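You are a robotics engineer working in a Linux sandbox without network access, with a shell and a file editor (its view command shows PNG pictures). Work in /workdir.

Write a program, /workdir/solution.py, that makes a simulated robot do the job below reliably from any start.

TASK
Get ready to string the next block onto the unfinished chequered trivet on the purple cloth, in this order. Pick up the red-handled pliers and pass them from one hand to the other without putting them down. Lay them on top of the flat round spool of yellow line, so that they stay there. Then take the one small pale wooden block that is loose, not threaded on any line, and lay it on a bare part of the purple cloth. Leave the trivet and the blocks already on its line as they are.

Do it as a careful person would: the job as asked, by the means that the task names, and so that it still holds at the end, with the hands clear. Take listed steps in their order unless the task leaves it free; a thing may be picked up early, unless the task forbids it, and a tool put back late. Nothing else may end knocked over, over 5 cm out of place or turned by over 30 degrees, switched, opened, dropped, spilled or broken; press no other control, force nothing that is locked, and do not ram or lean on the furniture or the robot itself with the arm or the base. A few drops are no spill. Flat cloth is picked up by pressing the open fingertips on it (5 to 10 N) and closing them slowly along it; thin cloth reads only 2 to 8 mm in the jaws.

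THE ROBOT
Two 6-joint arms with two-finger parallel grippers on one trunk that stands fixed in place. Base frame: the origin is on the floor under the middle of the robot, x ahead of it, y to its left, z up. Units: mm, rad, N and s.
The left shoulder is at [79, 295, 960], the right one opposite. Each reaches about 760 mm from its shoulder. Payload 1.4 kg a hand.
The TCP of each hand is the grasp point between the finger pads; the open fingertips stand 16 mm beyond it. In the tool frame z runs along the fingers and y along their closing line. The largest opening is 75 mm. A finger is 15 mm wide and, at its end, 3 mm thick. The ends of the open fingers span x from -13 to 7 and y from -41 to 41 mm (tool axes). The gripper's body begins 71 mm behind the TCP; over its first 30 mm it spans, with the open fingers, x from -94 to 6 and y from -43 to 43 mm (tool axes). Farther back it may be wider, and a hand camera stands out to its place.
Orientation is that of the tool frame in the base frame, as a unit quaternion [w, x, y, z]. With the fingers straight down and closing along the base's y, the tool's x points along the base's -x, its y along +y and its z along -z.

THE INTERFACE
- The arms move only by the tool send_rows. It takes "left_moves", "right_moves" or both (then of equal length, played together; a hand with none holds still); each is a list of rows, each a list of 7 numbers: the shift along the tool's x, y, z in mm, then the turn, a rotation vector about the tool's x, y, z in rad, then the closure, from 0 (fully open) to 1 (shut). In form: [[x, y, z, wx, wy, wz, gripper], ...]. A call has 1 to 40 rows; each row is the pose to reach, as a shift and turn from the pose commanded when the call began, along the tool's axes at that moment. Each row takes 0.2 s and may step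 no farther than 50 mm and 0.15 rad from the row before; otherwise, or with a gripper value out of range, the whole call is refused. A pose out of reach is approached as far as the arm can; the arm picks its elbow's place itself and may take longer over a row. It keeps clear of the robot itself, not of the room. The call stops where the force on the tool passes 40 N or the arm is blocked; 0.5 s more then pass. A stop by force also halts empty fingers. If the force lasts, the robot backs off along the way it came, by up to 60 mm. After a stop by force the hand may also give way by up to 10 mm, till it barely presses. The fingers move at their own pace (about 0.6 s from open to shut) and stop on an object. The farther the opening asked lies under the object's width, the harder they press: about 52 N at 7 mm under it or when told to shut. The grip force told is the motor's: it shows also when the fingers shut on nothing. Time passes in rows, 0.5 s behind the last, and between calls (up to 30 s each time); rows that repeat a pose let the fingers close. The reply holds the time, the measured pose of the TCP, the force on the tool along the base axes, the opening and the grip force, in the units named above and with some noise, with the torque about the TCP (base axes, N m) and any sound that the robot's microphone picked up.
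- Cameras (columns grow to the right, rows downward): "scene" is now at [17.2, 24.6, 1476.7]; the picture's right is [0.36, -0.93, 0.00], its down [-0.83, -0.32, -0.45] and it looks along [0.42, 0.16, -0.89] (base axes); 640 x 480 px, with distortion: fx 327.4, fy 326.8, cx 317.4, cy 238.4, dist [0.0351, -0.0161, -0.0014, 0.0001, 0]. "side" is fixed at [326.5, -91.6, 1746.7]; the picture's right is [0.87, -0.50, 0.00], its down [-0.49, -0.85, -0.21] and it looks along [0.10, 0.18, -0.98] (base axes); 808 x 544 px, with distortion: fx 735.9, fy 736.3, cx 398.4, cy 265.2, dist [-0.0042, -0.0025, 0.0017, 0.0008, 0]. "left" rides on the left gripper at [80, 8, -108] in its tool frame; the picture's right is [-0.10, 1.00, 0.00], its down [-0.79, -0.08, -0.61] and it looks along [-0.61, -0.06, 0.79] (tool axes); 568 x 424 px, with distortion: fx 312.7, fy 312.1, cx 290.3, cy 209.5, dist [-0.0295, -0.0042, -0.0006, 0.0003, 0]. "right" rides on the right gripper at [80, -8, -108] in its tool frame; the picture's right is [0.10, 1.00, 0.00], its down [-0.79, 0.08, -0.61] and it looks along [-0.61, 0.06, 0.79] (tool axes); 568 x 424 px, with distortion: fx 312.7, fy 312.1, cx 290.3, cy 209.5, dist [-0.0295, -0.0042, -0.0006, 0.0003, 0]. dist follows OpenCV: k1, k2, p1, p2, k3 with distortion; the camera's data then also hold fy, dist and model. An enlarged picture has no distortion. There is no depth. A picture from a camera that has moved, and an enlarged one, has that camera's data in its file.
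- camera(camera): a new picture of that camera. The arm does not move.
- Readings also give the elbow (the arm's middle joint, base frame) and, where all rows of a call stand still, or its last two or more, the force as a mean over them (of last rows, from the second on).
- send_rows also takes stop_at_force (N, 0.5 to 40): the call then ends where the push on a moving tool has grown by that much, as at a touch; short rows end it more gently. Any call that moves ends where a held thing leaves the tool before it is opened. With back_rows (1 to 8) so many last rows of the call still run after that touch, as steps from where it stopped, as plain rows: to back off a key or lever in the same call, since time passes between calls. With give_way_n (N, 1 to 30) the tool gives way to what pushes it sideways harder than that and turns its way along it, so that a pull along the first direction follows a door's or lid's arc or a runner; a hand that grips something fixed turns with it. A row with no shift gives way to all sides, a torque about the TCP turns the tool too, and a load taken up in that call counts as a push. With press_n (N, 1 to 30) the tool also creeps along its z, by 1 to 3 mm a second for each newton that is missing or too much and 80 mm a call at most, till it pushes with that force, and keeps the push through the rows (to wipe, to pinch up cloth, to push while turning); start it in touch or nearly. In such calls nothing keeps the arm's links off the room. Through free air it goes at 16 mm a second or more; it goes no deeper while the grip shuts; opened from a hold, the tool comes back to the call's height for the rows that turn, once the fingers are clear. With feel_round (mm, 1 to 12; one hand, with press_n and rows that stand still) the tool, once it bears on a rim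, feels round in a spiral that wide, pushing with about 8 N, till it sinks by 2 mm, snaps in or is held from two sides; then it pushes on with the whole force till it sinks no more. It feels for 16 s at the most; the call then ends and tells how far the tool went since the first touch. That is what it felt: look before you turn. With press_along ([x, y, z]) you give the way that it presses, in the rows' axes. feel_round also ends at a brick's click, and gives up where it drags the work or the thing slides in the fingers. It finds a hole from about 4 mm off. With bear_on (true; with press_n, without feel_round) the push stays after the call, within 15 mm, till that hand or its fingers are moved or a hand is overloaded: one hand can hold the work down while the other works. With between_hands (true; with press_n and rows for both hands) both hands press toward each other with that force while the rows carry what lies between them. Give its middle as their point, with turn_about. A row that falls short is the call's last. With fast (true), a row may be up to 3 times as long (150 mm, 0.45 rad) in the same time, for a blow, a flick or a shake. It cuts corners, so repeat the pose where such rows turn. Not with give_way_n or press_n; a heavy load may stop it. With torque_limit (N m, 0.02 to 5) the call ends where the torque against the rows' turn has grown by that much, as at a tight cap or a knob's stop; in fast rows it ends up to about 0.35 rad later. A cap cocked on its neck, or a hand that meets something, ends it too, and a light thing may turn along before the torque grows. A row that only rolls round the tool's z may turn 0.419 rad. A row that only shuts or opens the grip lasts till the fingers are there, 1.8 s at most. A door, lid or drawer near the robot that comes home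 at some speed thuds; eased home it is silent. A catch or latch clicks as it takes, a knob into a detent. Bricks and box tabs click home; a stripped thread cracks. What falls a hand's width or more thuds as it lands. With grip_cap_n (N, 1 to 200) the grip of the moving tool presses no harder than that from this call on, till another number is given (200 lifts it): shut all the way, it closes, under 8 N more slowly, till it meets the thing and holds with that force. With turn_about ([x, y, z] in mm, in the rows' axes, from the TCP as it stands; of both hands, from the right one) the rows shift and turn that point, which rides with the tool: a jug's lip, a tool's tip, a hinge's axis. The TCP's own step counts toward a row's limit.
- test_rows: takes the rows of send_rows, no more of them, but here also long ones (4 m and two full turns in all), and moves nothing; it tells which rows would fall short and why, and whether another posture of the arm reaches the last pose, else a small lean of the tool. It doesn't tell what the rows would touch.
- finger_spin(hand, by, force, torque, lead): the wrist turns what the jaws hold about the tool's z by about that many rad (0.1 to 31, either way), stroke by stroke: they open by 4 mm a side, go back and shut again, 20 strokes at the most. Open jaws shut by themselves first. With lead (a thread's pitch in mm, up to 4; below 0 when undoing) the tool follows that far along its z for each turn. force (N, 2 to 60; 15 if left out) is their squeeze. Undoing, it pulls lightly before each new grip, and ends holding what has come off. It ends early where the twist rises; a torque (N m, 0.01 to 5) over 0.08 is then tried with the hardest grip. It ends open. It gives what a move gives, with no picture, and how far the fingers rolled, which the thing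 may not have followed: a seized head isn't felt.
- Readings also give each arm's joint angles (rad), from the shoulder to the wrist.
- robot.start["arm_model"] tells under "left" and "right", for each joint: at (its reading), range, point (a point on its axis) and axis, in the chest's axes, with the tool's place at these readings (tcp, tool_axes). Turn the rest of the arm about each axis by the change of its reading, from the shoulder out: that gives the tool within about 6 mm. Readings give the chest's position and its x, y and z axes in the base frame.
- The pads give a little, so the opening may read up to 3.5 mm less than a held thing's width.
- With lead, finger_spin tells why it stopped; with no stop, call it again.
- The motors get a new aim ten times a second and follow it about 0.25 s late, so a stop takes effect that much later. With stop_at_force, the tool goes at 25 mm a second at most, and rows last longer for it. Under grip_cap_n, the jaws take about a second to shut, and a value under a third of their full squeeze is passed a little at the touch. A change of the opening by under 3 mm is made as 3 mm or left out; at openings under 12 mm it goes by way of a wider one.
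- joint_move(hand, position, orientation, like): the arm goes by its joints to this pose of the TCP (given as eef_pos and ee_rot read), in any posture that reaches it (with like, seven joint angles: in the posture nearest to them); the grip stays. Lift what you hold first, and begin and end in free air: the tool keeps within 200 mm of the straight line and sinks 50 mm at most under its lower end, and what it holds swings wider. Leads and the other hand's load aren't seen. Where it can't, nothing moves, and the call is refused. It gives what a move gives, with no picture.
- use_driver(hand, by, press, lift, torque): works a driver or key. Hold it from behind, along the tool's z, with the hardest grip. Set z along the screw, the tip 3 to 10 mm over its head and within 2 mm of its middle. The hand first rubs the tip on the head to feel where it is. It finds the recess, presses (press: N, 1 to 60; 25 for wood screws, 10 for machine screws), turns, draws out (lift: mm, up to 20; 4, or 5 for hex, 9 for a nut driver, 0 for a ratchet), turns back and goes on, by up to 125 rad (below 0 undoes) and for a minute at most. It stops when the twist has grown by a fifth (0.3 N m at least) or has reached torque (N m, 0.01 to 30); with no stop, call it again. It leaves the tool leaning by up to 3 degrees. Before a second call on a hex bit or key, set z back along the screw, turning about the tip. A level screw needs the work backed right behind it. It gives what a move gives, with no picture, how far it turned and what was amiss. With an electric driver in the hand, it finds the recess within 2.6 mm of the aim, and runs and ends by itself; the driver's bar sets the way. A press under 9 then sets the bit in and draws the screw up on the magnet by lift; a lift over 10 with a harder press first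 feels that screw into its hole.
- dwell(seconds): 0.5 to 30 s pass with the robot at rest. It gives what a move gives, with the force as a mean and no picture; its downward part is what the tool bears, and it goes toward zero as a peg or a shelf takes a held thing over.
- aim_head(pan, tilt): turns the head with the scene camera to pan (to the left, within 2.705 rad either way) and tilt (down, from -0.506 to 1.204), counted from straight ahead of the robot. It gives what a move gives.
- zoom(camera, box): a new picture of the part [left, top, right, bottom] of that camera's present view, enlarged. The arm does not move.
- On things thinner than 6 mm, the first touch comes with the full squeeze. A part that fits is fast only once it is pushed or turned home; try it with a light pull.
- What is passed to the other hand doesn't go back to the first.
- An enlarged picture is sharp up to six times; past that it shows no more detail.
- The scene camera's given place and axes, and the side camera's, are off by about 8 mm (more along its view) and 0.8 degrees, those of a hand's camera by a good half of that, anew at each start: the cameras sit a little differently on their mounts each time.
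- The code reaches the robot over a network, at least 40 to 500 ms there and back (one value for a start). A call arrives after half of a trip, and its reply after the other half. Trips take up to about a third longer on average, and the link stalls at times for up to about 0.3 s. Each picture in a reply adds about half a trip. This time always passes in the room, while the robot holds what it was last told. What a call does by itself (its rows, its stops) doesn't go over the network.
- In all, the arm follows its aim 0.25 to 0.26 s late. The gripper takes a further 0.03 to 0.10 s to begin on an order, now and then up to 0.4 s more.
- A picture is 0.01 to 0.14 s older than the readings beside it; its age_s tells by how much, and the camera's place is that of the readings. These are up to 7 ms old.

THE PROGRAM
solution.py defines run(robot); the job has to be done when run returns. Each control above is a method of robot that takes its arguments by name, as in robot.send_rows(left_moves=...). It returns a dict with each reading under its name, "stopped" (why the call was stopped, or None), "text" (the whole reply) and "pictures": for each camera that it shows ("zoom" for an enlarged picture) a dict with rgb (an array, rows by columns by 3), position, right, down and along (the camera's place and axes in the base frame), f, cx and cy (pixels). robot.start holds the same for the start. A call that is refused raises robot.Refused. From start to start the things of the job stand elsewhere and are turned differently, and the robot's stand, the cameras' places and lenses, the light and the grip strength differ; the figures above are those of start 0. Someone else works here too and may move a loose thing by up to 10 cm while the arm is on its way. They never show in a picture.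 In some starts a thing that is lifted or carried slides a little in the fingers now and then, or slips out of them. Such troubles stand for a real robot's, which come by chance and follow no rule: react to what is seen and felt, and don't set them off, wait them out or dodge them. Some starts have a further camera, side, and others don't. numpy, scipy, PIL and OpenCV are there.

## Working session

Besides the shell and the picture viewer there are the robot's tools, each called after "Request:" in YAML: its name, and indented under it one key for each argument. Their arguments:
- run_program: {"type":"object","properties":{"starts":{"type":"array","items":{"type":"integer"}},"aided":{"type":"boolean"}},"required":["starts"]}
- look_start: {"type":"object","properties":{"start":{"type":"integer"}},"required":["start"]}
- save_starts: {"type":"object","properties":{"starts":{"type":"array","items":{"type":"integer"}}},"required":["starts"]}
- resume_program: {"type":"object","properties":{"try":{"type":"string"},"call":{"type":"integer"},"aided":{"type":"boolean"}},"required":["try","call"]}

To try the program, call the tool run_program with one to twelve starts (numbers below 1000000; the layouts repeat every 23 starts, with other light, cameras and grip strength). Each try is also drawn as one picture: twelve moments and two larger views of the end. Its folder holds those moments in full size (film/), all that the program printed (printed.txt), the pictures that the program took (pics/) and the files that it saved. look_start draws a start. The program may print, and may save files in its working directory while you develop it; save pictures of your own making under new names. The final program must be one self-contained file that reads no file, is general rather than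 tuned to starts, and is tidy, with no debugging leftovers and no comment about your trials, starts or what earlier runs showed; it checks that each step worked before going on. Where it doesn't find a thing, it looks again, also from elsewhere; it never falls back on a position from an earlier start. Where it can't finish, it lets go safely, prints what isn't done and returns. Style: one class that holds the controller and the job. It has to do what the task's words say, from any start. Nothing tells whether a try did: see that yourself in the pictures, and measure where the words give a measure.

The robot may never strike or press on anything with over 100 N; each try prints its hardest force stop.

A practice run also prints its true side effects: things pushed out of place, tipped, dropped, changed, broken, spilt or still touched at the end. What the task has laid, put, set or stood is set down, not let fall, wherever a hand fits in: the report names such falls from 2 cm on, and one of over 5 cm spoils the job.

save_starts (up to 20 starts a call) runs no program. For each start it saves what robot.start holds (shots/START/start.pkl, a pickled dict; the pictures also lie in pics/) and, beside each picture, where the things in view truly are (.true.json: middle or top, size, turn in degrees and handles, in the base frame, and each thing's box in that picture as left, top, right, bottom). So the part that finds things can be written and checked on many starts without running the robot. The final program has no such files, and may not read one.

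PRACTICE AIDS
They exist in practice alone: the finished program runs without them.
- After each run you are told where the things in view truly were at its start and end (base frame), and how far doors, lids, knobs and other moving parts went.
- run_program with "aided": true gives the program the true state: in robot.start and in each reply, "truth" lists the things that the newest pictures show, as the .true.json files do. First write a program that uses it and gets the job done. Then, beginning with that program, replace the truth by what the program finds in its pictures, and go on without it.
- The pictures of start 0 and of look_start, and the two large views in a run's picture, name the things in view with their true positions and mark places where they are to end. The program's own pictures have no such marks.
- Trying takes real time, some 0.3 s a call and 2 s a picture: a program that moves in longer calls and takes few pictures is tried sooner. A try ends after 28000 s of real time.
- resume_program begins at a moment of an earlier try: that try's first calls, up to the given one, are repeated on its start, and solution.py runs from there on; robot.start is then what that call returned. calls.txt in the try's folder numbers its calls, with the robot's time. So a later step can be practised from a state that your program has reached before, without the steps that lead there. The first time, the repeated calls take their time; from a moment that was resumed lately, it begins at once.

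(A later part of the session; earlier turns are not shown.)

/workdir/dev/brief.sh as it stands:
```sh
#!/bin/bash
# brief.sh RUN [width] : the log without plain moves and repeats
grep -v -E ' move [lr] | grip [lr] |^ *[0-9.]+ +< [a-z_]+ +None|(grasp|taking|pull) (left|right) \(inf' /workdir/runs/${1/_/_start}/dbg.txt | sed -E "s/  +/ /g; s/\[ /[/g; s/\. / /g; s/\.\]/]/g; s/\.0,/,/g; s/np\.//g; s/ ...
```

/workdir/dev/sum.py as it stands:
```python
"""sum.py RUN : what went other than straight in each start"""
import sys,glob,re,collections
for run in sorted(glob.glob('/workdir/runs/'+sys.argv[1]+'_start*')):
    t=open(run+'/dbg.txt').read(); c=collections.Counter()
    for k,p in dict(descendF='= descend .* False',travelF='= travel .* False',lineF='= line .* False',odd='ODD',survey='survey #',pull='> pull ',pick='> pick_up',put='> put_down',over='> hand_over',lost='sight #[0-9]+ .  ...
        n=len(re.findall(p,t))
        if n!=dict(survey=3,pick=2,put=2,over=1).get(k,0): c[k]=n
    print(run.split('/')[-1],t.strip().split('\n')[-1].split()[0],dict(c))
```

Request:
resume_program:
  try: "022_start120"
  call: 30
  aided: true

```text
start 120: the program ran to its end; ended at 486 s after 129 calls; force stops 0; side effects: none; picture: runs/024_start120/film.png
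truly, at the start (base frame, mm): pliers middle [228.0, 334.0, 768.0], turned -47.0 degrees; line spool middle [602.0, 40.0, 771.0], turned 57.0 degrees; pale wooden block middle [709.0, 131.0, 764.0], turned 30.0 degrees; microfibre cloth middle [491.0, 216.0, 761.0], its own corners [[456.0, 336.0, 762.0], [381.0, 153.0, 762.0], [527.0, 93.0, 762.0], [601.0, 282.0, 762.0]], 100% lying open; block pair middle [427.0, 191.0, 767.0], turned to -0.1 degrees (shut 0.0, open 16.0); block pair middle [434.0, 216.0, 767.0], turned to -0.1 degrees (shut 0.0, open 16.0); block pair middle [442.0, 241.0, 767.0], turned to -1.5 degrees (shut 0.0, open 16.0); block pair middle [449.0, 265.0, 767.0], turned to 0.0 degrees (shut 0.0, open 16.0); inner strung block middle [452.0, 186.0, 766.0], turned -17.0 degrees; block pair middle [459.0, 208.0, 766.0], turned to -0.1 degrees (shut 0.0, open 16.0); block pair middle [457.0, 290.0, 767.0], turned to 0.1 degrees (shut 0.0, open 16.0); block pair middle [466.0, 233.0, 766.0], turned to -0.8 degrees (shut 0.0, open 16.0); outer strung block middle [446.0, 160.0, 766.0], turned -3.0 degrees; block pair middle [474.0, 258.0, 766.0], turned to 0.0 degrees (shut 0.0, open 16.0); working line middle [424.0, 116.0, 762.0]; block pair middle [481.0, 283.0, 766.0], turned to 0.1 degrees (shut 0.0, open 16.0)
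truly, at the end (base frame, mm): pliers middle [592.0, 45.0, 790.0], turned 20.0 degrees; line spool middle [604.0, 40.0, 771.0], turned 56.0 degrees; pale wooden block middle [507.0, 123.0, 767.0], turned 18.0 degrees; microfibre cloth middle [491.0, 216.0, 761.0], its own corners [[456.0, 336.0, 762.0], [381.0, 153.0, 762.0], [527.0, 93.0, 762.0], [601.0, 282.0, 762.0]], 100% lying open; rubber stamp middle [682.0, -307.0, 797.0], turned -135.0 degrees; block pair middle [457.0, 290.0, 767.0], turned to 0.1 degrees (shut 0.0, open 16.0); block pair middle [449.0, 265.0, 767.0], turned to 0.1 degrees (shut 0.0, open 16.0)
truly, parts that move: block pair turns from 0 (shut) to 16 (open) degrees: -0.1 at the start, -0.1 to -0 on the way, -0 at the end; block pair turns from 0 (shut) to 16 (open) degrees: -0.1 at the start, -0.1 to -0.1 on the way, -0.1 at the end; block pair turns from 0 (shut) to 16 (open) degrees: -1.5 at the start, -1.5 to -1.5 on the way, -1.5 at the end; block pair turns from 0 (shut) to 16 (open) degrees: 0 at the start, 0 to 0.1 on the way, 0.1 at the end; block pair turns from 0 (shut) to 16 (open) degrees: -0.1 at the start, -0.1 to -0 on the way, -0 at the end; block pair turns from 0 (shut) to 16 (open) degrees: 0.1 at the start, 0.1 to 0.1 on the way, 0.1 at the end; block pair turns from 0 (shut) to 16 (open) degrees: -0.8 at the start, -0.8 to -0.8 on the way, -0.8 at the end; block pair turns from 0 (shut) to 16 (open) degrees: 0 at the start, 0 to 0 on the way, 0 at the end
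```

```bash
cd /workdir && dev/brief.sh 024_120 170 | grep -v -E "taking|block_grasp" | sed -n 1,50p
```

```text
 115 survey #2 {pliers: [176 363 768 ]@-90, spool: [583 47 782 ]@-150, block: [655 143 764 ]@34, cloth: [487 132 762]@0} yaw 45 {pliers: False, block: False} ..
 115 > pass_pliers
 115 = pliers_grasp left (30.1, [177 428 777.9] z(-104,30), 75.0)
 115 > pull pliers  pliers_pull
 115 = pliers_pull left (8.1, [203 425 777.9] z(-93,30), 38, [75 -26 0 ])
 132 sight #7 l pliers [176 363 768 ]@-82 .. off [-17 13 -6] [1 -1 -0.3] true [171, 348, 768.0]@-68
 132 = pliers_pull left (4.7, [212 425 777.9] z(-94,30), 38, [75 -26 0 ])
 138 sight #8 l pliers [174 363 768 ]@-83 .. off [-17 13 -2] [1 -1 -0.3] true [171, 348, 768.0]@-68
 144 sight #9 l pliers [174 363 768 ]@-82 .. off [-17 13 -3] [1 -1 -0.3] true [171, 348, 768.0]@-68
 150 sight #10 l pliers [173 362 768 ]@-83 .. off [-17 13 -1] [1 -0 -0.3] true [171, 348, 768.0]@-68
 167 < pull True
 167 = pliers_grasp left (2.7, [229 301 777.5] z(-96,23), 55.0)
 167 = pliers_grasp right (9.9, [230 291 777 ] z(98,38), 55.0)
 167 > pick_up left pliers pliers_grasp 200
 167 = pliers_grasp left (2.7, [229 301 777.5] z(-96,23), 55.0)
 194 sight #12 l pliers [233 344 768 ]@-95 .. off [-17 13 3] [0 -2 0.8] true [242, 337, 768.0]@-96
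 194 = pliers_grasp left (2.2, [229 299 777.5] z(-95,23), 55.0)
 200 sight #13 l pliers [232 345 768 ]@-96 .. off [-17 13 1] [0 -1 0.9] true [242, 337, 768.0]@-96
 206 sight #14 l pliers [231 346 768 ]@-96 .. off [-17 13 1] [0 -1 0.9] true [242, 337, 768.0]@-96
 212 sight #15 l pliers [231 346 768 ]@-96 .. off [-17 13 1] [0 -1 1.1] true [242, 337, 768.0]@-96
 221 held #16 l [46 -1 -10.4] x [-0.93 0.02 0.37] z [-0.37 -0.01 -0.93] ..
 221 < pick_up True
 221 > hand_over left right
 226 = meeting left [510 113 874 ] z(-53,88)
 249 held #17 l [44 -3 -7.8] x [-0.94 0.04 0.35] z [-0.35 -0.02 -0.94] ..
 264 > close_in right [-27 0 4.9] z(0,28) [472 94 891 ] z(-74,90)
 289 < close_in [-21 1 17.9] z(-179,28) ..
 294 held #22 r [-21 0 17.8] x [-0.89 0.01 0.47] z [-0.47 -0.01 -0.89] ..
 294 > lay_pliers
 294 > put_down right spool
 311 = laying right (2.7, [550 34 799.7] z(18,32), 62.0)
 323 held #23 r [-21 0 17.6] x [-0.88 0.02 0.47] z [-0.47 -0.01 -0.88] ..
 323 sight #23 r spool [583 47 782 ]@-150 .. off [-21 5 -2] [0 0 -2 ] true [602, 40, 771.0]@57
 323 = laying right (2.5, [550 34 799.4] z(18,33), 62.0)
 329 held #24 r [-21 2 17.2] x [-0.88 0.02 0.47] z [-0.47 -0.01 -0.88] ..
 329 sight #24 r spool [583 47 782 ]@-150 .. off [-21 5 -4] [0 0 -2.4] true [602, 40, 771.0]@57
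 337 held #25 r [-21 0 16.4] x [-0.88 0.01 0.47] z [-0.47 0.01 -0.88] ..
 337 sight #25 r spool [579 45 782 ]@-150 .. off [-21 5 -5] [0 0 -1.9] true [602, 40, 771.0]@57
 343 held #26 r [-20 0 15.4] x [-0.88 0.01 0.47] z [-0.47 0.01 -0.88] ..
 343 sight #26 r spool [579 45 782 ]@-150 .. off [-21 5 -5] [0 0 -2 ] true [603, 40, 771.0]@57
 358 < put_down [570 42 796 ] z(-168,175)
 369 survey #28 {pliers: [575 45 790 ]@20, spool: [585 48 782 ]@100, block: [655 143 764 ]@33, cloth: [487 132 762]@0} yaw 45 {pliers: True_, block: False} ..
 369 > lay_block
 369 > pull block  block_pull
 369 = block_pull left (1.8, [670 138 773.8] z(-15,36), 0, [-48 12 -0 ])
 389 sight #33 l block [655 143 764 ]@32 1.00/1.00 off [-23 8 3] [0 -1 0.9] true [674, 135, 764.0]@32
 389 = block_pull left (1.3, [670 138 773.8] z(-15,36), 0, [-48 12 -0 ])
 393 sight #34 l block [654 143 764 ]@31 1.00/1.00 off [-23 8 2] [0 -0 0.9] true [674, 135, 764.0]@32
 397 sight #35 l block [655 144 764 ]@32 1.00/0.84 off [-23 8 2] [0 -0 0.8] true [674, 135, 764.0]@32
 400 sight #36 l block [655 144 764 ]@32 0.99/0.61 off [-23 8 2] [0 -0 1 ] true [674, 135, 764.0]@32
```

```bash
cd /workdir && cp dev/job.py dev/job_v025.py
```

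```text
(no output)
```

Request:
run_program:
  starts: [131,132,133,134,135,136,137,138,139,140,141,142]
  aided: true

```text
start 131: the program ran to its end; ended at 324 s after 98 calls; force stops 0; side effects: none; picture: runs/025_start131/film.png
truly, at the start (base frame, mm): pliers middle [310.0, 410.0, 768.0], turned 150.0 degrees; line spool middle [502.0, -62.0, 771.0], turned 21.0 degrees; pale wooden block middle [617.0, 16.0, 764.0], turned -38.0 degrees; microfibre cloth middle [491.0, 216.0, 761.0], its own corners [[456.0, 336.0, 762.0], [381.0, 153.0, 762.0], [527.0, 93.0, 762.0], [601.0, 282.0, 762.0]], 100% lying open; block pair middle [427.0, 191.0, 767.0], turned to -0.1 degrees (shut 0.0, open 16.0); working line middle [424.0, 116.0, 762.0]; block pair middle [434.0, 216.0, 767.0], turned to -0.1 degrees (shut 0.0, open 16.0); outer strung block middle [446.0, 160.0, 766.0], turned -3.0 degrees; inner strung block middle [452.0, 186.0, 766.0], turned -17.0 degrees; block pair middle [442.0, 241.0, 767.0], turned to -1.5 degrees (shut 0.0, open 16.0); block pair middle [459.0, 208.0, 766.0], turned to -0.1 degrees (shut 0.0, open 16.0); block pair middle [476.0, 176.0, 766.0], turned to -0.1 degrees (shut 0.0, open 16.0); block pair middle [449.0, 265.0, 767.0], turned to 0.0 degrees (shut 0.0, open 16.0); block pair middle [466.0, 233.0, 766.0], turned to -0.8 degrees (shut 0.0, open 16.0); block pair middle [484.0, 201.0, 766.0], turned to -0.1 degrees (shut 0.0, open 16.0); threading needle middle [447.0, 34.0, 761.0], turned -35.0 degrees
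truly, at the end (base frame, mm): pliers middle [497.0, -51.0, 790.0], turned 10.0 degrees; line spool middle [503.0, -62.0, 771.0], turned 21.0 degrees; pale wooden block middle [502.0, 126.0, 767.0], turned -41.0 degrees; microfibre cloth middle [492.0, 216.0, 761.0], its own corners [[456.0, 336.0, 762.0], [383.0, 152.0, 762.0], [528.0, 93.0, 762.0], [601.0, 282.0, 762.0]], 100% lying open; spool line middle [443.0, -69.0, 764.0]; rubber stamp middle [682.0, -308.0, 797.0], turned -135.0 degrees
truly, parts that move: block pair turns from 0 (shut) to 16 (open) degrees: -0.1 at the start, -0.1 to -0 on the way, -0 at the end; block pair turns from 0 (shut) to 16 (open) degrees: -0.1 at the start, -0.1 to -0 on the way, -0 at the end; block pair turns from 0 (shut) to 16 (open) degrees: -1.5 at the start, -1.5 to -1.5 on the way, -1.5 at the end; block pair turns from 0 (shut) to 16 (open) degrees: -0.1 at the start, -0.1 to -0 on the way, -0 at the end; block pair turns from 0 (shut) to 16 (open) degrees: -0.1 at the start, -0.1 to -0 on the way, -0 at the end; block pair turns from 0 (shut) to 16 (open) degrees: 0 at the start, 0 to 0.1 on the way, 0.1 at the end; block pair turns from 0 (shut) to 16 (open) degrees: -0.8 at the start, -0.8 to -0.8 on the way, -0.8 at the end; block pair turns from 0 (shut) to 16 (open) degrees: -0.1 at the start, -0.1 to -0 on the way, -0 at the end

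start 132: the program ran to its end; ended at 360 s after 115 calls; force stops 0; side effects: none; picture: runs/025_start132/film.png
truly, at the start (base frame, mm): pliers middle [358.0, 454.0, 768.0], turned 103.0 degrees; line spool middle [540.0, -102.0, 771.0], turned 49.0 degrees; pale wooden block middle [703.0, 55.0, 764.0], turned 67.0 degrees; microfibre cloth middle [562.0, 216.0, 761.0], its own corners [[527.0, 336.0, 762.0], [452.0, 153.0, 762.0], [598.0, 93.0, 762.0], [672.0, 282.0, 762.0]], 100% lying open; block pair middle [497.0, 191.0, 767.0], turned to -0.1 degrees (shut 0.0, open 16.0); block pair middle [505.0, 216.0, 767.0], turned to -0.1 degrees (shut 0.0, open 16.0); block pair middle [512.0, 241.0, 767.0], turned to -1.5 degrees (shut 0.0, open 16.0); spool line middle [490.0, -136.0, 763.0]; outer strung block middle [517.0, 160.0, 766.0], turned -3.0 degrees; block pair middle [520.0, 265.0, 767.0], turned to 0.0 degrees (shut 0.0, open 16.0); inner strung block middle [523.0, 186.0, 766.0], turned -17.0 degrees; working line middle [495.0, 116.0, 762.0]; block pair middle [530.0, 208.0, 766.0], turned to -0.1 degrees (shut 0.0, open 16.0); block pair middle [537.0, 233.0, 766.0], turned to -0.8 degrees (shut 0.0, open 16.0); block pair middle [527.0, 290.0, 767.0], turned to 0.1 degrees (shut 0.0, open 16.0); block pair middle [545.0, 258.0, 766.0], turned to 0.0 degrees (shut 0.0, open 16.0)
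truly, at the end (base frame, mm): pliers middle [534.0, -94.0, 790.0], turned 20.0 degrees; line spool middle [543.0, -101.0, 771.0], turned 50.0 degrees; pale wooden block middle [584.0, 124.0, 767.0], turned 88.0 degrees; microfibre cloth middle [562.0, 215.0, 761.0], its own corners [[527.0, 336.0, 762.0], [451.0, 153.0, 762.0], [597.0, 93.0, 762.0], [672.0, 281.0, 762.0]], 100% lying open; spool line middle [493.0, -136.0, 763.0]
truly, parts that move: block pair turns from 0 (shut) to 16 (open) degrees: -0.1 at the start, -0.1 to -0.1 on the way, -0.1 at the end; block pair turns from 0 (shut) to 16 (open) degrees: -0.1 at the start, -0.1 to -0.1 on the way, -0.1 at the end; block pair turns from 0 (shut) to 16 (open) degrees: -1.5 at the start, -1.5 to -1.5 on the way, -1.5 at the end; block pair turns from 0 (shut) to 16 (open) degrees: 0 at the start, 0 to 0.1 on the way, 0.1 at the end; block pair turns from 0 (shut) to 16 (open) degrees: -0.1 at the start, -0.1 to -0.1 on the way, -0.1 at the end; block pair turns from 0 (shut) to 16 (open) degrees: -0.8 at the start, -0.8 to -0.8 on the way, -0.8 at the end; block pair turns from 0 (shut) to 16 (open) degrees: 0.1 at the start, 0.1 to 0.1 on the way, 0.1 at the end; block pair turns from 0 (shut) to 16 (open) degrees: 0 at the start, 0 to 0 on the way, 0 at the end

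start 133: the program ran to its end; ended at 317 s after 114 calls; force stops 0; side effects: none; picture: runs/025_start133/film.png
truly, at the start (base frame, mm): pliers middle [227.0, 465.0, 768.0], turned 40.0 degrees; line spool middle [536.0, -27.0, 771.0], turned -126.0 degrees; pale wooden block middle [715.0, 108.0, 764.0], turned 119.0 degrees; microfibre cloth middle [527.0, 251.0, 761.0], its own corners [[492.0, 372.0, 762.0], [416.0, 188.0, 762.0], [562.0, 129.0, 762.0], [636.0, 317.0, 762.0]], 100% lying open; working line middle [459.0, 152.0, 762.0]; block pair middle [462.0, 227.0, 767.0], turned to -0.1 degrees (shut 0.0, open 16.0); outer strung block middle [481.0, 196.0, 766.0], turned -3.0 degrees; block pair middle [469.0, 251.0, 767.0], turned to -0.1 degrees (shut 0.0, open 16.0); inner strung block middle [487.0, 221.0, 766.0], turned -17.0 degrees; block pair middle [477.0, 276.0, 767.0], turned to -1.5 degrees (shut 0.0, open 16.0); block pair middle [494.0, 244.0, 766.0], turned to -0.1 degrees (shut 0.0, open 16.0); spool line middle [582.0, 13.0, 764.0]; block pair middle [511.0, 212.0, 766.0], turned to -0.1 degrees (shut 0.0, open 16.0); block pair middle [484.0, 301.0, 767.0], turned to 0.0 degrees (shut 0.0, open 16.0); block pair middle [502.0, 268.0, 766.0], turned to -0.8 degrees (shut 0.0, open 16.0); block pair middle [519.0, 236.0, 766.0], turned to -0.1 degrees (shut 0.0, open 16.0)
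truly, at the end (base frame, mm): pliers middle [529.0, -22.0, 790.0], turned 29.0 degrees; line spool middle [540.0, -24.0, 771.0], turned -124.0 degrees; pale wooden block middle [538.0, 161.0, 767.0], turned 129.0 degrees; microfibre cloth middle [526.0, 250.0, 761.0], its own corners [[492.0, 371.0, 762.0], [415.0, 189.0, 762.0], [559.0, 128.0, 762.0], [636.0, 314.0, 762.0]], 100% lying open
truly, parts that move: block pair turns from 0 (shut) to 16 (open) degrees: -0.1 at the start, -0.1 to -0.1 on the way, -0.1 at the end; block pair turns from 0 (shut) to 16 (open) degrees: -0.1 at the start, -0.1 to -0 on the way, -0 at the end; block pair turns from 0 (shut) to 16 (open) degrees: -1.5 at the start, -1.5 to -1.5 on the way, -1.5 at the end; block pair turns from 0 (shut) to 16 (open) degrees: -0.1 at the start, -0.1 to -0 on the way, -0 at the end; block pair turns from 0 (shut) to 16 (open) degrees: -0.1 at the start, -0.1 to -0.1 on the way, -0.1 at the end; block pair turns from 0 (shut) to 16 (open) degrees: 0 at the start, 0 to 0.1 on the way, 0.1 at the end; block pair turns from 0 (shut) to 16 (open) degrees: -0.8 at the start, -0.8 to -0.8 on the way, -0.8 at the end; block pair turns from 0 (shut) to 16 (open) degrees: -0.1 at the start, -0.1 to -0.1 on the way, -0.1 at the end

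start 134: the program ran to its end; ended at 277 s after 101 calls; force stops 0; side effects: none; picture: runs/025_start134/film.png
truly, at the start (base frame, mm): pliers middle [285.0, 385.0, 768.0], turned -177.0 degrees; line spool middle [509.0, -78.0, 771.0], turned 167.0 degrees; pale wooden block middle [602.0, 44.0, 764.0], turned -143.0 degrees; microfibre cloth middle [491.0, 216.0, 761.0], its own corners [[456.0, 336.0, 762.0], [381.0, 153.0, 762.0], [527.0, 93.0, 762.0], [601.0, 282.0, 762.0]], 100% lying open; block pair middle [427.0, 191.0, 767.0], turned to -0.1 degrees (shut 0.0, open 16.0); block pair middle [434.0, 216.0, 767.0], turned to -0.1 degrees (shut 0.0, open 16.0); block pair middle [442.0, 241.0, 767.0], turned to -1.5 degrees (shut 0.0, open 16.0); block pair middle [449.0, 265.0, 767.0], turned to 0.0 degrees (shut 0.0, open 16.0); inner strung block middle [452.0, 186.0, 766.0], turned -17.0 degrees; block pair middle [459.0, 208.0, 766.0], turned to -0.1 degrees (shut 0.0, open 16.0); outer strung block middle [446.0, 160.0, 766.0], turned -3.0 degrees; block pair middle [466.0, 233.0, 766.0], turned to -0.8 degrees (shut 0.0, open 16.0); block pair middle [457.0, 290.0, 767.0], turned to 0.1 degrees (shut 0.0, open 16.0); block pair middle [474.0, 258.0, 766.0], turned to 0.0 degrees (shut 0.0, open 16.0); working line middle [424.0, 116.0, 762.0]; block pair middle [476.0, 176.0, 766.0], turned to -0.1 degrees (shut 0.0, open 16.0)
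truly, at the end (base frame, mm): pliers middle [508.0, -65.0, 790.0], turned -41.0 degrees; line spool middle [509.0, -77.0, 771.0], turned 168.0 degrees; pale wooden block middle [502.0, 132.0, 766.0], turned -166.0 degrees; microfibre cloth middle [491.0, 216.0, 761.0], its own corners [[456.0, 336.0, 762.0], [381.0, 153.0, 762.0], [527.0, 94.0, 762.0], [601.0, 282.0, 762.0]], 100% lying open; spool line middle [564.0, -104.0, 764.0]; rubber stamp middle [682.0, -307.0, 797.0], turned -135.0 degrees; block pair middle [457.0, 290.0, 767.0], turned to 0.1 degrees (shut 0.0, open 16.0); block pair middle [449.0, 265.0, 767.0], turned to 0.1 degrees (shut 0.0, open 16.0)
truly, parts that move: block pair turns from 0 (shut) to 16 (open) degrees: -0.1 at the start, -0.1 to -0 on the way, -0 at the end; block pair turns from 0 (shut) to 16 (open) degrees: -0.1 at the start, -0.1 to -0 on the way, -0 at the end; block pair turns from 0 (shut) to 16 (open) degrees: -1.5 at the start, -1.5 to -1.5 on the way, -1.5 at the end; block pair turns from 0 (shut) to 16 (open) degrees: 0 at the start, 0 to 0.1 on the way, 0.1 at the end; block pair turns from 0 (shut) to 16 (open) degrees: -0.1 at the start, -0.1 to -0 on the way, -0 at the end; block pair turns from 0 (shut) to 16 (open) degrees: -0.8 at the start, -0.8 to -0.8 on the way, -0.8 at the end; block pair turns from 0 (shut) to 16 (open) degrees: 0.1 at the start, 0.1 to 0.1 on the way, 0.1 at the end; block pair turns from 0 (shut) to 16 (open) degrees: 0 at the start, 0 to 0.1 on the way, 0.1 at the end

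start 135: the program ran to its end; ended at 385 s after 119 calls; force stops 0; side effects: none; picture: runs/025_start135/film.png
truly, at the start (base frame, mm): pliers middle [333.0, 372.0, 768.0], turned 155.0 degrees; line spool middle [552.0, -94.0, 771.0], turned 142.0 degrees; pale wooden block middle [714.0, 141.0, 764.0], turned -103.0 degrees; microfibre cloth middle [562.0, 216.0, 761.0], its own corners [[527.0, 336.0, 762.0], [452.0, 153.0, 762.0], [598.0, 93.0, 762.0], [672.0, 282.0, 762.0]], 100% lying open; working line middle [495.0, 116.0, 762.0]; block pair middle [497.0, 191.0, 767.0], turned to -0.1 degrees (shut 0.0, open 16.0); spool line middle [590.0, -142.0, 764.0]; block pair middle [505.0, 216.0, 767.0], turned to -0.1 degrees (shut 0.0, open 16.0); outer strung block middle [517.0, 160.0, 766.0], turned -3.0 degrees; block pair middle [512.0, 241.0, 767.0], turned to -1.5 degrees (shut 0.0, open 16.0); inner strung block middle [523.0, 186.0, 766.0], turned -17.0 degrees; block pair middle [530.0, 208.0, 766.0], turned to -0.1 degrees (shut 0.0, open 16.0); block pair middle [520.0, 265.0, 767.0], turned to 0.0 degrees (shut 0.0, open 16.0); block pair middle [537.0, 233.0, 766.0], turned to -0.8 degrees (shut 0.0, open 16.0); block pair middle [547.0, 176.0, 766.0], turned to -0.1 degrees (shut 0.0, open 16.0); block pair middle [527.0, 290.0, 767.0], turned to 0.1 degrees (shut 0.0, open 16.0)
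truly, at the end (base frame, mm): pliers middle [544.0, -87.0, 790.0], turned 10.0 degrees; line spool middle [554.0, -93.0, 771.0], turned 143.0 degrees; pale wooden block middle [578.0, 125.0, 767.0], turned -91.0 degrees; microfibre cloth middle [563.0, 215.0, 761.0], its own corners [[527.0, 336.0, 762.0], [456.0, 151.0, 762.0], [600.0, 94.0, 762.0], [672.0, 281.0, 762.0]], 100% lying open; spool line middle [592.0, -141.0, 764.0]
truly, parts that move: block pair turns from 0 (shut) to 16 (open) degrees: -0.1 at the start, -0.1 to -0 on the way, -0 at the end; block pair turns from 0 (shut) to 16 (open) degrees: -0.1 at the start, -0.1 to -0 on the way, -0 at the end; block pair turns from 0 (shut) to 16 (open) degrees: -1.5 at the start, -1.5 to -1.5 on the way, -1.5 at the end; block pair turns from 0 (shut) to 16 (open) degrees: -0.1 at the start, -0.1 to -0 on the way, -0 at the end; block pair turns from 0 (shut) to 16 (open) degrees: 0 at the start, 0 to 0.1 on the way, 0.1 at the end; block pair turns from 0 (shut) to 16 (open) degrees: -0.8 at the start, -0.8 to -0.8 on the way, -0.8 at the end; block pair turns from 0 (shut) to 16 (open) degrees: -0.1 at the start, -0.1 to -0.1 on the way, -0.1 at the end; block pair turns from 0 (shut) to 16 (open) degrees: 0.1 at the start, 0.1 to 0.1 on the way, 0.1 at the end

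start 136: the program ran to its end; ended at 342 s after 118 calls; force stops 0; side effects: none; picture: runs/025_start136/film.png
truly, at the start (base frame, mm): pliers middle [324.0, 428.0, 768.0], turned 139.0 degrees; line spool middle [487.0, 13.0, 771.0], turned 139.0 degrees; pale wooden block middle [674.0, 79.0, 764.0], turned -177.0 degrees; microfibre cloth middle [491.0, 286.0, 761.0], its own corners [[456.0, 407.0, 762.0], [381.0, 224.0, 762.0], [527.0, 164.0, 762.0], [601.0, 352.0, 762.0]], 100% lying open; threading needle middle [447.0, 105.0, 761.0], turned -35.0 degrees; working line middle [424.0, 187.0, 762.0]; spool line middle [522.0, -36.0, 764.0]; block pair middle [427.0, 262.0, 767.0], turned to -0.1 degrees (shut 0.0, open 16.0); outer strung block middle [446.0, 231.0, 766.0], turned -3.0 degrees; block pair middle [434.0, 287.0, 767.0], turned to -0.1 degrees (shut 0.0, open 16.0); inner strung block middle [452.0, 257.0, 766.0], turned -17.0 degrees; block pair middle [459.0, 279.0, 766.0], turned to -0.1 degrees (shut 0.0, open 16.0); block pair middle [442.0, 311.0, 767.0], turned to -1.5 degrees (shut 0.0, open 16.0); block pair middle [476.0, 247.0, 766.0], turned to -0.1 degrees (shut 0.0, open 16.0); block pair middle [484.0, 272.0, 766.0], turned to -0.1 degrees (shut 0.0, open 16.0); block pair middle [466.0, 304.0, 766.0], turned to -0.8 degrees (shut 0.0, open 16.0)
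truly, at the end (base frame, mm): pliers middle [485.0, 25.0, 790.0], turned 19.0 degrees; line spool middle [492.0, 16.0, 771.0], turned 140.0 degrees; pale wooden block middle [507.0, 198.0, 766.0], turned 169.0 degrees; microfibre cloth middle [492.0, 286.0, 761.0], its own corners [[456.0, 407.0, 762.0], [383.0, 223.0, 762.0], [529.0, 165.0, 762.0], [601.0, 352.0, 762.0]], 100% lying open; block pair middle [456.0, 361.0, 767.0], turned to 0.1 degrees (shut 0.0, open 16.0); block pair middle [449.0, 336.0, 767.0], turned to 0.1 degrees (shut 0.0, open 16.0); block pair middle [442.0, 311.0, 767.0], turned to -1.5 degrees (shut 0.0, open 16.0); block pair middle [434.0, 287.0, 767.0], turned to -0.0 degrees (shut 0.0, open 16.0); block pair middle [481.0, 353.0, 766.0], turned to 0.1 degrees (shut 0.0, open 16.0); block pair middle [474.0, 329.0, 766.0], turned to 0.0 degrees (shut 0.0, open 16.0); block pair middle [427.0, 262.0, 767.0], turned to -0.0 degrees (shut 0.0, open 16.0); spool line middle [527.0, -33.0, 764.0]
truly, parts that move: block pair turns from 0 (shut) to 16 (open) degrees: -0.1 at the start, -0.1 to -0 on the way, -0 at the end; block pair turns from 0 (shut) to 16 (open) degrees: -0.1 at the start, -0.1 to -0 on the way, -0 at the end; block pair turns from 0 (shut) to 16 (open) degrees: -0.1 at the start, -0.1 to -0 on the way, -0 at the end; block pair turns from 0 (shut) to 16 (open) degrees: -1.5 at the start, -1.5 to -1.5 on the way, -1.5 at the end; block pair turns from 0 (shut) to 16 (open) degrees: -0.1 at the start, -0.1 to -0 on the way, -0 at the end; block pair turns from 0 (shut) to 16 (open) degrees: -0.1 at the start, -0.1 to -0 on the way, -0 at the end; block pair turns from 0 (shut) to 16 (open) degrees: -0.8 at the start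, -0.8 to -0.8 on the way, -0.8 at the end; block pair turns from 0 (shut) to 16 (open) degrees: -0.1 at the start, -0.1 to -0.1 on the way, -0.1 at the end

start 137: the program ran to its end; ended at 302 s after 99 calls; force stops 0; side effects: none; picture: runs/025_start137/film.png
truly, at the start (base frame, mm): pliers middle [206.0, 435.0, 768.0], turned -22.0 degrees; line spool middle [583.0, -23.0, 771.0], turned -38.0 degrees; pale wooden block middle [535.0, 62.0, 764.0], turned 169.0 degrees; microfibre cloth middle [527.0, 251.0, 761.0], its own corners [[492.0, 371.0, 762.0], [416.0, 188.0, 762.0], [562.0, 129.0, 762.0], [637.0, 317.0, 762.0]], 100% lying open; block pair middle [462.0, 226.0, 767.0], turned to -0.1 degrees (shut 0.0, open 16.0); block pair middle [470.0, 251.0, 767.0], turned to -0.1 degrees (shut 0.0, open 16.0); block pair middle [477.0, 276.0, 767.0], turned to -1.5 degrees (shut 0.0, open 16.0); outer strung block middle [481.0, 196.0, 766.0], turned -3.0 degrees; working line middle [459.0, 152.0, 762.0]; inner strung block middle [487.0, 221.0, 766.0], turned -17.0 degrees; block pair middle [494.0, 244.0, 766.0], turned to -0.1 degrees (shut 0.0, open 16.0); block pair middle [484.0, 301.0, 767.0], turned to 0.0 degrees (shut 0.0, open 16.0); block pair middle [502.0, 268.0, 766.0], turned to -0.8 degrees (shut 0.0, open 16.0); block pair middle [492.0, 325.0, 767.0], turned to 0.1 degrees (shut 0.0, open 16.0); block pair middle [511.0, 212.0, 766.0], turned to -0.1 degrees (shut 0.0, open 16.0); block pair middle [509.0, 293.0, 766.0], turned to 0.0 degrees (shut 0.0, open 16.0)
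truly, at the end (base frame, mm): pliers middle [570.0, -17.0, 790.0], turned 18.0 degrees; line spool middle [585.0, -22.0, 771.0], turned -38.0 degrees; pale wooden block middle [535.0, 162.0, 767.0], turned 169.0 degrees; microfibre cloth middle [527.0, 251.0, 761.0], its own corners [[492.0, 371.0, 762.0], [417.0, 188.0, 762.0], [562.0, 128.0, 762.0], [636.0, 316.0, 762.0]], 100% lying open; block pair middle [492.0, 325.0, 767.0], turned to 0.1 degrees (shut 0.0, open 16.0)
truly, parts that move: block pair turns from 0 (shut) to 16 (open) degrees: -0.1 at the start, -0.1 to -0 on the way, -0 at the end; block pair turns from 0 (shut) to 16 (open) degrees: -0.1 at the start, -0.1 to -0.1 on the way, -0.1 at the end; block pair turns from 0 (shut) to 16 (open) degrees: -1.5 at the start, -1.5 to -1.5 on the way, -1.5 at the end; block pair turns from 0 (shut) to 16 (open) degrees: -0.1 at the start, -0.1 to -0 on the way, -0 at the end; block pair turns from 0 (shut) to 16 (open) degrees: 0 at the start, 0 to 0 on the way, 0 at the end; block pair turns from 0 (shut) to 16 (open) degrees: -0.8 at the start, -0.8 to -0.8 on the way, -0.8 at the end; block pair turns from 0 (shut) to 16 (open) degrees: 0.1 at the start, 0.1 to 0.1 on the way, 0.1 at the end; block pair turns from 0 (shut) to 16 (open) degrees: -0.1 at the start, -0.1 to -0 on the way, -0 at the end

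start 138: the program ran to its end; ended at 303 s after 99 calls; force stops 0; side effects: none; picture: runs/025_start138/film.png
truly, at the start (base frame, mm): pliers middle [269.0, 356.0, 768.0], turned -23.0 degrees; line spool middle [496.0, -91.0, 771.0], turned -9.0 degrees; pale wooden block middle [641.0, 28.0, 764.0], turned -134.0 degrees; microfibre cloth middle [491.0, 216.0, 761.0], its own corners [[456.0, 336.0, 762.0], [381.0, 153.0, 762.0], [527.0, 93.0, 762.0], [601.0, 282.0, 762.0]], 100% lying open; block pair middle [427.0, 191.0, 767.0], turned to -0.1 degrees (shut 0.0, open 16.0); block pair middle [434.0, 216.0, 767.0], turned to -0.1 degrees (shut 0.0, open 16.0); block pair middle [442.0, 241.0, 767.0], turned to -1.5 degrees (shut 0.0, open 16.0); inner strung block middle [452.0, 186.0, 766.0], turned -17.0 degrees; outer strung block middle [446.0, 160.0, 766.0], turned -3.0 degrees; block pair middle [449.0, 265.0, 767.0], turned to 0.0 degrees (shut 0.0, open 16.0); block pair middle [459.0, 208.0, 766.0], turned to -0.1 degrees (shut 0.0, open 16.0); block pair middle [466.0, 233.0, 766.0], turned to -0.8 degrees (shut 0.0, open 16.0); working line middle [424.0, 116.0, 762.0]; block pair middle [457.0, 290.0, 767.0], turned to 0.1 degrees (shut 0.0, open 16.0); block pair middle [474.0, 258.0, 766.0], turned to 0.0 degrees (shut 0.0, open 16.0); block pair middle [476.0, 176.0, 766.0], turned to -0.1 degrees (shut 0.0, open 16.0)
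truly, at the end (base frame, mm): pliers middle [490.0, -78.0, 790.0], turned 0.0 degrees; line spool middle [496.0, -91.0, 771.0], turned -10.0 degrees; pale wooden block middle [503.0, 127.0, 767.0], turned 179.0 degrees; microfibre cloth middle [491.0, 216.0, 761.0], its own corners [[456.0, 336.0, 762.0], [382.0, 152.0, 762.0], [527.0, 93.0, 762.0], [601.0, 281.0, 762.0]], 100% lying open; spool line middle [441.0, -67.0, 764.0]; rubber stamp middle [682.0, -307.0, 797.0], turned -135.0 degrees; block pair middle [457.0, 290.0, 767.0], turned to 0.1 degrees (shut 0.0, open 16.0); block pair middle [449.0, 265.0, 767.0], turned to 0.1 degrees (shut 0.0, open 16.0)
truly, parts that move: block pair turns from 0 (shut) to 16 (open) degrees: -0.1 at the start, -0.1 to -0 on the way, -0 at the end; block pair turns from 0 (shut) to 16 (open) degrees: -0.1 at the start, -0.1 to -0 on the way, -0 at the end; block pair turns from 0 (shut) to 16 (open) degrees: -1.5 at the start, -1.5 to -1.5 on the way, -1.5 at the end; block pair turns from 0 (shut) to 16 (open) degrees: 0 at the start, 0 to 0.1 on the way, 0.1 at the end; block pair turns from 0 (shut) to 16 (open) degrees: -0.1 at the start, -0.1 to -0 on the way, -0 at the end; block pair turns from 0 (shut) to 16 (open) degrees: -0.8 at the start, -0.8 to -0.8 on the way, -0.8 at the end; block pair turns from 0 (shut) to 16 (open) degrees: 0.1 at the start, 0.1 to 0.1 on the way, 0.1 at the end; block pair turns from 0 (shut) to 16 (open) degrees: 0 at the start, 0 to 0 on the way, 0 at the end

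start 139: the program ran to its end; ended at 321 s after 104 calls; force stops 0; side effects: none; picture: runs/025_start139/film.png
truly, at the start (base frame, mm): pliers middle [231.0, 412.0, 768.0], turned 50.0 degrees; line spool middle [483.0, -91.0, 771.0], turned -12.0 degrees; pale wooden block middle [610.0, 89.0, 764.0], turned 79.0 degrees; microfibre cloth middle [491.0, 216.0, 761.0], its own corners [[456.0, 336.0, 762.0], [381.0, 153.0, 762.0], [527.0, 93.0, 762.0], [601.0, 282.0, 762.0]], 100% lying open; block pair middle [427.0, 191.0, 767.0], turned to -0.1 degrees (shut 0.0, open 16.0); block pair middle [434.0, 216.0, 767.0], turned to -0.1 degrees (shut 0.0, open 16.0); block pair middle [442.0, 241.0, 767.0], turned to -1.5 degrees (shut 0.0, open 16.0); outer strung block middle [446.0, 160.0, 766.0], turned -3.0 degrees; inner strung block middle [452.0, 186.0, 766.0], turned -17.0 degrees; block pair middle [459.0, 208.0, 766.0], turned to -0.1 degrees (shut 0.0, open 16.0); working line middle [424.0, 116.0, 762.0]; block pair middle [449.0, 265.0, 767.0], turned to 0.0 degrees (shut 0.0, open 16.0); block pair middle [466.0, 233.0, 766.0], turned to -0.8 degrees (shut 0.0, open 16.0); block pair middle [476.0, 176.0, 766.0], turned to -0.1 degrees (shut 0.0, open 16.0); block pair middle [484.0, 201.0, 766.0], turned to -0.1 degrees (shut 0.0, open 16.0); block pair middle [474.0, 258.0, 766.0], turned to 0.0 degrees (shut 0.0, open 16.0)
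truly, at the end (base frame, mm): pliers middle [484.0, -104.0, 790.0], turned 129.0 degrees; line spool middle [484.0, -91.0, 771.0], turned -12.0 degrees; pale wooden block middle [506.0, 124.0, 767.0], turned 78.0 degrees; microfibre cloth middle [492.0, 216.0, 761.0], its own corners [[456.0, 336.0, 762.0], [384.0, 151.0, 762.0], [529.0, 94.0, 762.0], [601.0, 282.0, 762.0]], 100% lying open; spool line middle [429.0, -64.0, 764.0]; rubber stamp middle [682.0, -308.0, 797.0], turned -135.0 degrees; block pair middle [457.0, 290.0, 767.0], turned to 0.1 degrees (shut 0.0, open 16.0)
truly, parts that move: block pair turns from 0 (shut) to 16 (open) degrees: -0.1 at the start, -0.1 to -0 on the way, -0 at the end; block pair turns from 0 (shut) to 16 (open) degrees: -0.1 at the start, -0.1 to -0.1 on the way, -0.1 at the end; block pair turns from 0 (shut) to 16 (open) degrees: -1.5 at the start, -1.5 to -1.5 on the way, -1.5 at the end; block pair turns from 0 (shut) to 16 (open) degrees: -0.1 at the start, -0.1 to -0 on the way, -0 at the end; block pair turns from 0 (shut) to 16 (open) degrees: 0 at the start, 0 to 0 on the way, 0 at the end; block pair turns from 0 (shut) to 16 (open) degrees: -0.8 at the start, -0.8 to -0.8 on the way, -0.8 at the end; block pair turns from 0 (shut) to 16 (open) degrees: -0.1 at the start, -0.1 to -0 on the way, -0 at the end; block pair turns from 0 (shut) to 16 (open) degrees: -0.1 at the start, -0.1 to -0 on the way, -0 at the end

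start 140: the program ran to its end; ended at 348 s after 115 calls; force stops 0; side effects: none; picture: runs/025_start140/film.png
truly, at the start (base frame, mm): pliers middle [277.0, 325.0, 768.0], turned 122.0 degrees; line spool middle [589.0, -66.0, 771.0], turned -101.0 degrees; pale wooden block middle [643.0, 120.0, 764.0], turned -136.0 degrees; microfibre cloth middle [562.0, 216.0, 761.0], its own corners [[527.0, 336.0, 762.0], [452.0, 153.0, 762.0], [598.0, 93.0, 762.0], [672.0, 282.0, 762.0]], 100% lying open; block pair middle [497.0, 191.0, 767.0], turned to -0.0 degrees (shut 0.0, open 16.0); block pair middle [505.0, 216.0, 767.0], turned to -0.1 degrees (shut 0.0, open 16.0); block pair middle [512.0, 241.0, 767.0], turned to -1.5 degrees (shut 0.0, open 16.0); block pair middle [520.0, 265.0, 767.0], turned to 0.0 degrees (shut 0.0, open 16.0); inner strung block middle [523.0, 186.0, 766.0], turned -17.0 degrees; outer strung block middle [517.0, 160.0, 766.0], turned -3.0 degrees; block pair middle [530.0, 208.0, 766.0], turned to -0.1 degrees (shut 0.0, open 16.0); block pair middle [527.0, 290.0, 767.0], turned to 0.1 degrees (shut 0.0, open 16.0); working line middle [495.0, 116.0, 762.0]; block pair middle [537.0, 233.0, 766.0], turned to -0.8 degrees (shut 0.0, open 16.0); block pair middle [545.0, 258.0, 766.0], turned to 0.0 degrees (shut 0.0, open 16.0); block pair middle [547.0, 176.0, 766.0], turned to -0.1 degrees (shut 0.0, open 16.0)
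truly, at the end (base frame, mm): pliers middle [583.0, -59.0, 790.0], turned 52.0 degrees; line spool middle [591.0, -65.0, 771.0], turned -101.0 degrees; pale wooden block middle [579.0, 123.0, 767.0], turned -130.0 degrees; microfibre cloth middle [563.0, 215.0, 761.0], its own corners [[527.0, 336.0, 762.0], [455.0, 151.0, 762.0], [600.0, 94.0, 762.0], [672.0, 282.0, 762.0]], 100% lying open
truly, parts that move: block pair turns from 0 (shut) to 16 (open) degrees: -0 at the start, -0 to -0 on the way, -0 at the end; block pair turns from 0 (shut) to 16 (open) degrees: -0.1 at the start, -0.1 to -0 on the way, -0 at the end; block pair turns from 0 (shut) to 16 (open) degrees: -1.5 at the start, -1.5 to -1.5 on the way, -1.5 at the end; block pair turns from 0 (shut) to 16 (open) degrees: 0 at the start, 0 to 0.1 on the way, 0.1 at the end; block pair turns from 0 (shut) to 16 (open) degrees: -0.1 at the start, -0.1 to -0 on the way, -0 at the end; block pair turns from 0 (shut) to 16 (open) degrees: 0.1 at the start, 0.1 to 0.1 on the way, 0.1 at the end; block pair turns from 0 (shut) to 16 (open) degrees: -0.8 at the start, -0.8 to -0.8 on the way, -0.8 at the end; block pair turns from 0 (shut) to 16 (open) degrees: 0 at the start, 0 to 0 on the way, 0 at the end

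start 141: the program ran to its end; ended at 371 s after 115 calls; force stops 0; side effects: none; picture: runs/025_start141/film.png
truly, at the start (base frame, mm): pliers middle [270.0, 418.0, 768.0], turned 121.0 degrees; line spool middle [583.0, -72.0, 771.0], turned 70.0 degrees; pale wooden block middle [700.0, 93.0, 764.0], turned -146.0 degrees; microfibre cloth middle [562.0, 216.0, 761.0], its own corners [[527.0, 336.0, 762.0], [452.0, 153.0, 762.0], [598.0, 93.0, 762.0], [672.0, 282.0, 762.0]], 100% lying open; block pair middle [497.0, 191.0, 767.0], turned to -0.1 degrees (shut 0.0, open 16.0); block pair middle [505.0, 216.0, 767.0], turned to -0.1 degrees (shut 0.0, open 16.0); working line middle [495.0, 116.0, 762.0]; outer strung block middle [516.0, 160.0, 766.0], turned -3.0 degrees; block pair middle [512.0, 241.0, 767.0], turned to -1.5 degrees (shut 0.0, open 16.0); inner strung block middle [523.0, 186.0, 766.0], turned -17.0 degrees; block pair middle [530.0, 208.0, 766.0], turned to -0.1 degrees (shut 0.0, open 16.0); block pair middle [520.0, 265.0, 767.0], turned to 0.0 degrees (shut 0.0, open 16.0); block pair middle [537.0, 233.0, 766.0], turned to -0.8 degrees (shut 0.0, open 16.0); block pair middle [547.0, 176.0, 766.0], turned to -0.1 degrees (shut 0.0, open 16.0); block pair middle [554.0, 201.0, 766.0], turned to -0.1 degrees (shut 0.0, open 16.0); block pair middle [527.0, 290.0, 767.0], turned to 0.1 degrees (shut 0.0, open 16.0)
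truly, at the end (base frame, mm): pliers middle [573.0, -69.0, 790.0], turned 29.0 degrees; line spool middle [585.0, -71.0, 771.0], turned 70.0 degrees; pale wooden block middle [583.0, 127.0, 767.0], turned -173.0 degrees; microfibre cloth middle [562.0, 216.0, 761.0], its own corners [[527.0, 336.0, 762.0], [452.0, 153.0, 762.0], [597.0, 93.0, 762.0], [672.0, 281.0, 762.0]], 100% lying open; spool line middle [550.0, -121.0, 764.0]
truly, parts that move: block pair turns from 0 (shut) to 16 (open) degrees: -0.1 at the start, -0.1 to -0.1 on the way, -0.1 at the end; block pair turns from 0 (shut) to 16 (open) degrees: -0.1 at the start, -0.1 to -0 on the way, -0 at the end; block pair turns from 0 (shut) to 16 (open) degrees: -1.5 at the start, -1.5 to -1.5 on the way, -1.5 at the end; block pair turns from 0 (shut) to 16 (open) degrees: -0.1 at the start, -0.1 to -0.1 on the way, -0.1 at the end; block pair turns from 0 (shut) to 16 (open) degrees: 0 at the start, 0 to 0.1 on the way, 0.1 at the end; block pair turns from 0 (shut) to 16 (open) degrees: -0.8 at the start, -0.8 to -0.8 on the way, -0.8 at the end; block pair turns from 0 (shut) to 16 (open) degrees: -0.1 at the start, -0.1 to -0.1 on the way, -0.1 at the end; block pair turns from 0 (shut) to 16 (open) degrees: -0.1 at the start, -0.1 to -0.1 on the way, -0.1 at the end

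start 142: the program ran to its end; ended at 436 s after 125 calls; force stops 0; side effects: none; picture: runs/025_start142/film.png
truly, at the start (base frame, mm): pliers middle [292.0, 302.0, 768.0], turned -151.0 degrees; line spool middle [507.0, -61.0, 771.0], turned -3.0 degrees; pale wooden block middle [683.0, 146.0, 764.0], turned 11.0 degrees; microfibre cloth middle [491.0, 216.0, 761.0], its own corners [[456.0, 336.0, 762.0], [381.0, 153.0, 762.0], [527.0, 93.0, 762.0], [601.0, 282.0, 762.0]], 100% lying open; block pair middle [427.0, 191.0, 767.0], turned to -0.1 degrees (shut 0.0, open 16.0); block pair middle [434.0, 216.0, 767.0], turned to -0.1 degrees (shut 0.0, open 16.0); outer strung block middle [446.0, 160.0, 766.0], turned -3.0 degrees; inner strung block middle [452.0, 186.0, 766.0], turned -17.0 degrees; block pair middle [442.0, 241.0, 767.0], turned to -1.5 degrees (shut 0.0, open 16.0); working line middle [424.0, 116.0, 762.0]; block pair middle [459.0, 208.0, 766.0], turned to -0.1 degrees (shut 0.0, open 16.0); block pair middle [449.0, 265.0, 767.0], turned to 0.0 degrees (shut 0.0, open 16.0); block pair middle [466.0, 233.0, 766.0], turned to -0.8 degrees (shut 0.0, open 16.0); block pair middle [476.0, 176.0, 766.0], turned to -0.1 degrees (shut 0.0, open 16.0); block pair middle [484.0, 201.0, 766.0], turned to -0.1 degrees (shut 0.0, open 16.0); block pair middle [474.0, 258.0, 766.0], turned to 0.0 degrees (shut 0.0, open 16.0)
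truly, at the end (base frame, mm): pliers middle [498.0, -53.0, 790.0], turned 19.0 degrees; line spool middle [508.0, -61.0, 771.0], turned -4.0 degrees; pale wooden block middle [505.0, 123.0, 767.0], turned -2.0 degrees; microfibre cloth middle [493.0, 215.0, 761.0], its own corners [[456.0, 335.0, 762.0], [386.0, 150.0, 762.0], [531.0, 94.0, 762.0], [601.0, 282.0, 762.0]], 100% lying open; spool line middle [450.0, -43.0, 764.0]; rubber stamp middle [682.0, -308.0, 797.0], turned -135.0 degrees; block pair middle [456.0, 289.0, 767.0], turned to 0.0 degrees (shut 0.0, open 16.0)
truly, parts that move: block pair turns from 0 (shut) to 16 (open) degrees: -0.1 at the start, -0.1 to -0.1 on the way, -0.1 at the end; block pair turns from 0 (shut) to 16 (open) degrees: -0.1 at the start, -0.1 to -0.1 on the way, -0.1 at the end; block pair turns from 0 (shut) to 16 (open) degrees: -1.5 at the start, -1.5 to -1.5 on the way, -1.5 at the end; block pair turns from 0 (shut) to 16 (open) degrees: -0.1 at the start, -0.1 to -0.1 on the way, -0.1 at the end; block pair turns from 0 (shut) to 16 (open) degrees: 0 at the start, 0 to 0 on the way, 0 at the end; block pair turns from 0 (shut) to 16 (open) degrees: -0.8 at the start, -0.8 to -0.8 on the way, -0.8 at the end; block pair turns from 0 (shut) to 16 (open) degrees: -0.1 at the start, -0.1 to -0.1 on the way, -0.1 at the end; block pair turns from 0 (shut) to 16 (open) degrees: -0.1 at the start, -0.1 to -0.1 on the way, -0.1 at the end
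```

```bash
cd /workdir && python dev/sum.py 025 | head -80 && wc -l dev/job.py && cmp dev/job.py dev/job_v025.py && echo same
```

```text
025_start131 322.8 {}
025_start132 358.0 {'pull': 1}
025_start133 316.7 {'pull': 1}
025_start134 276.8 {}
025_start135 383.1 {'pull': 1}
025_start136 341.4 {'descendF': 1, 'pull': 1}
025_start137 300.8 {}
025_start138 301.5 {}
025_start139 318.8 {}
025_start140 347.4 {'descendF': 1}
025_start141 367.9 {'pull': 1}
025_start142 434.3 {'descendF': 2, 'survey': 4, 'pick': 3, 'lost': 1}
1611 dev/job.py
same
```

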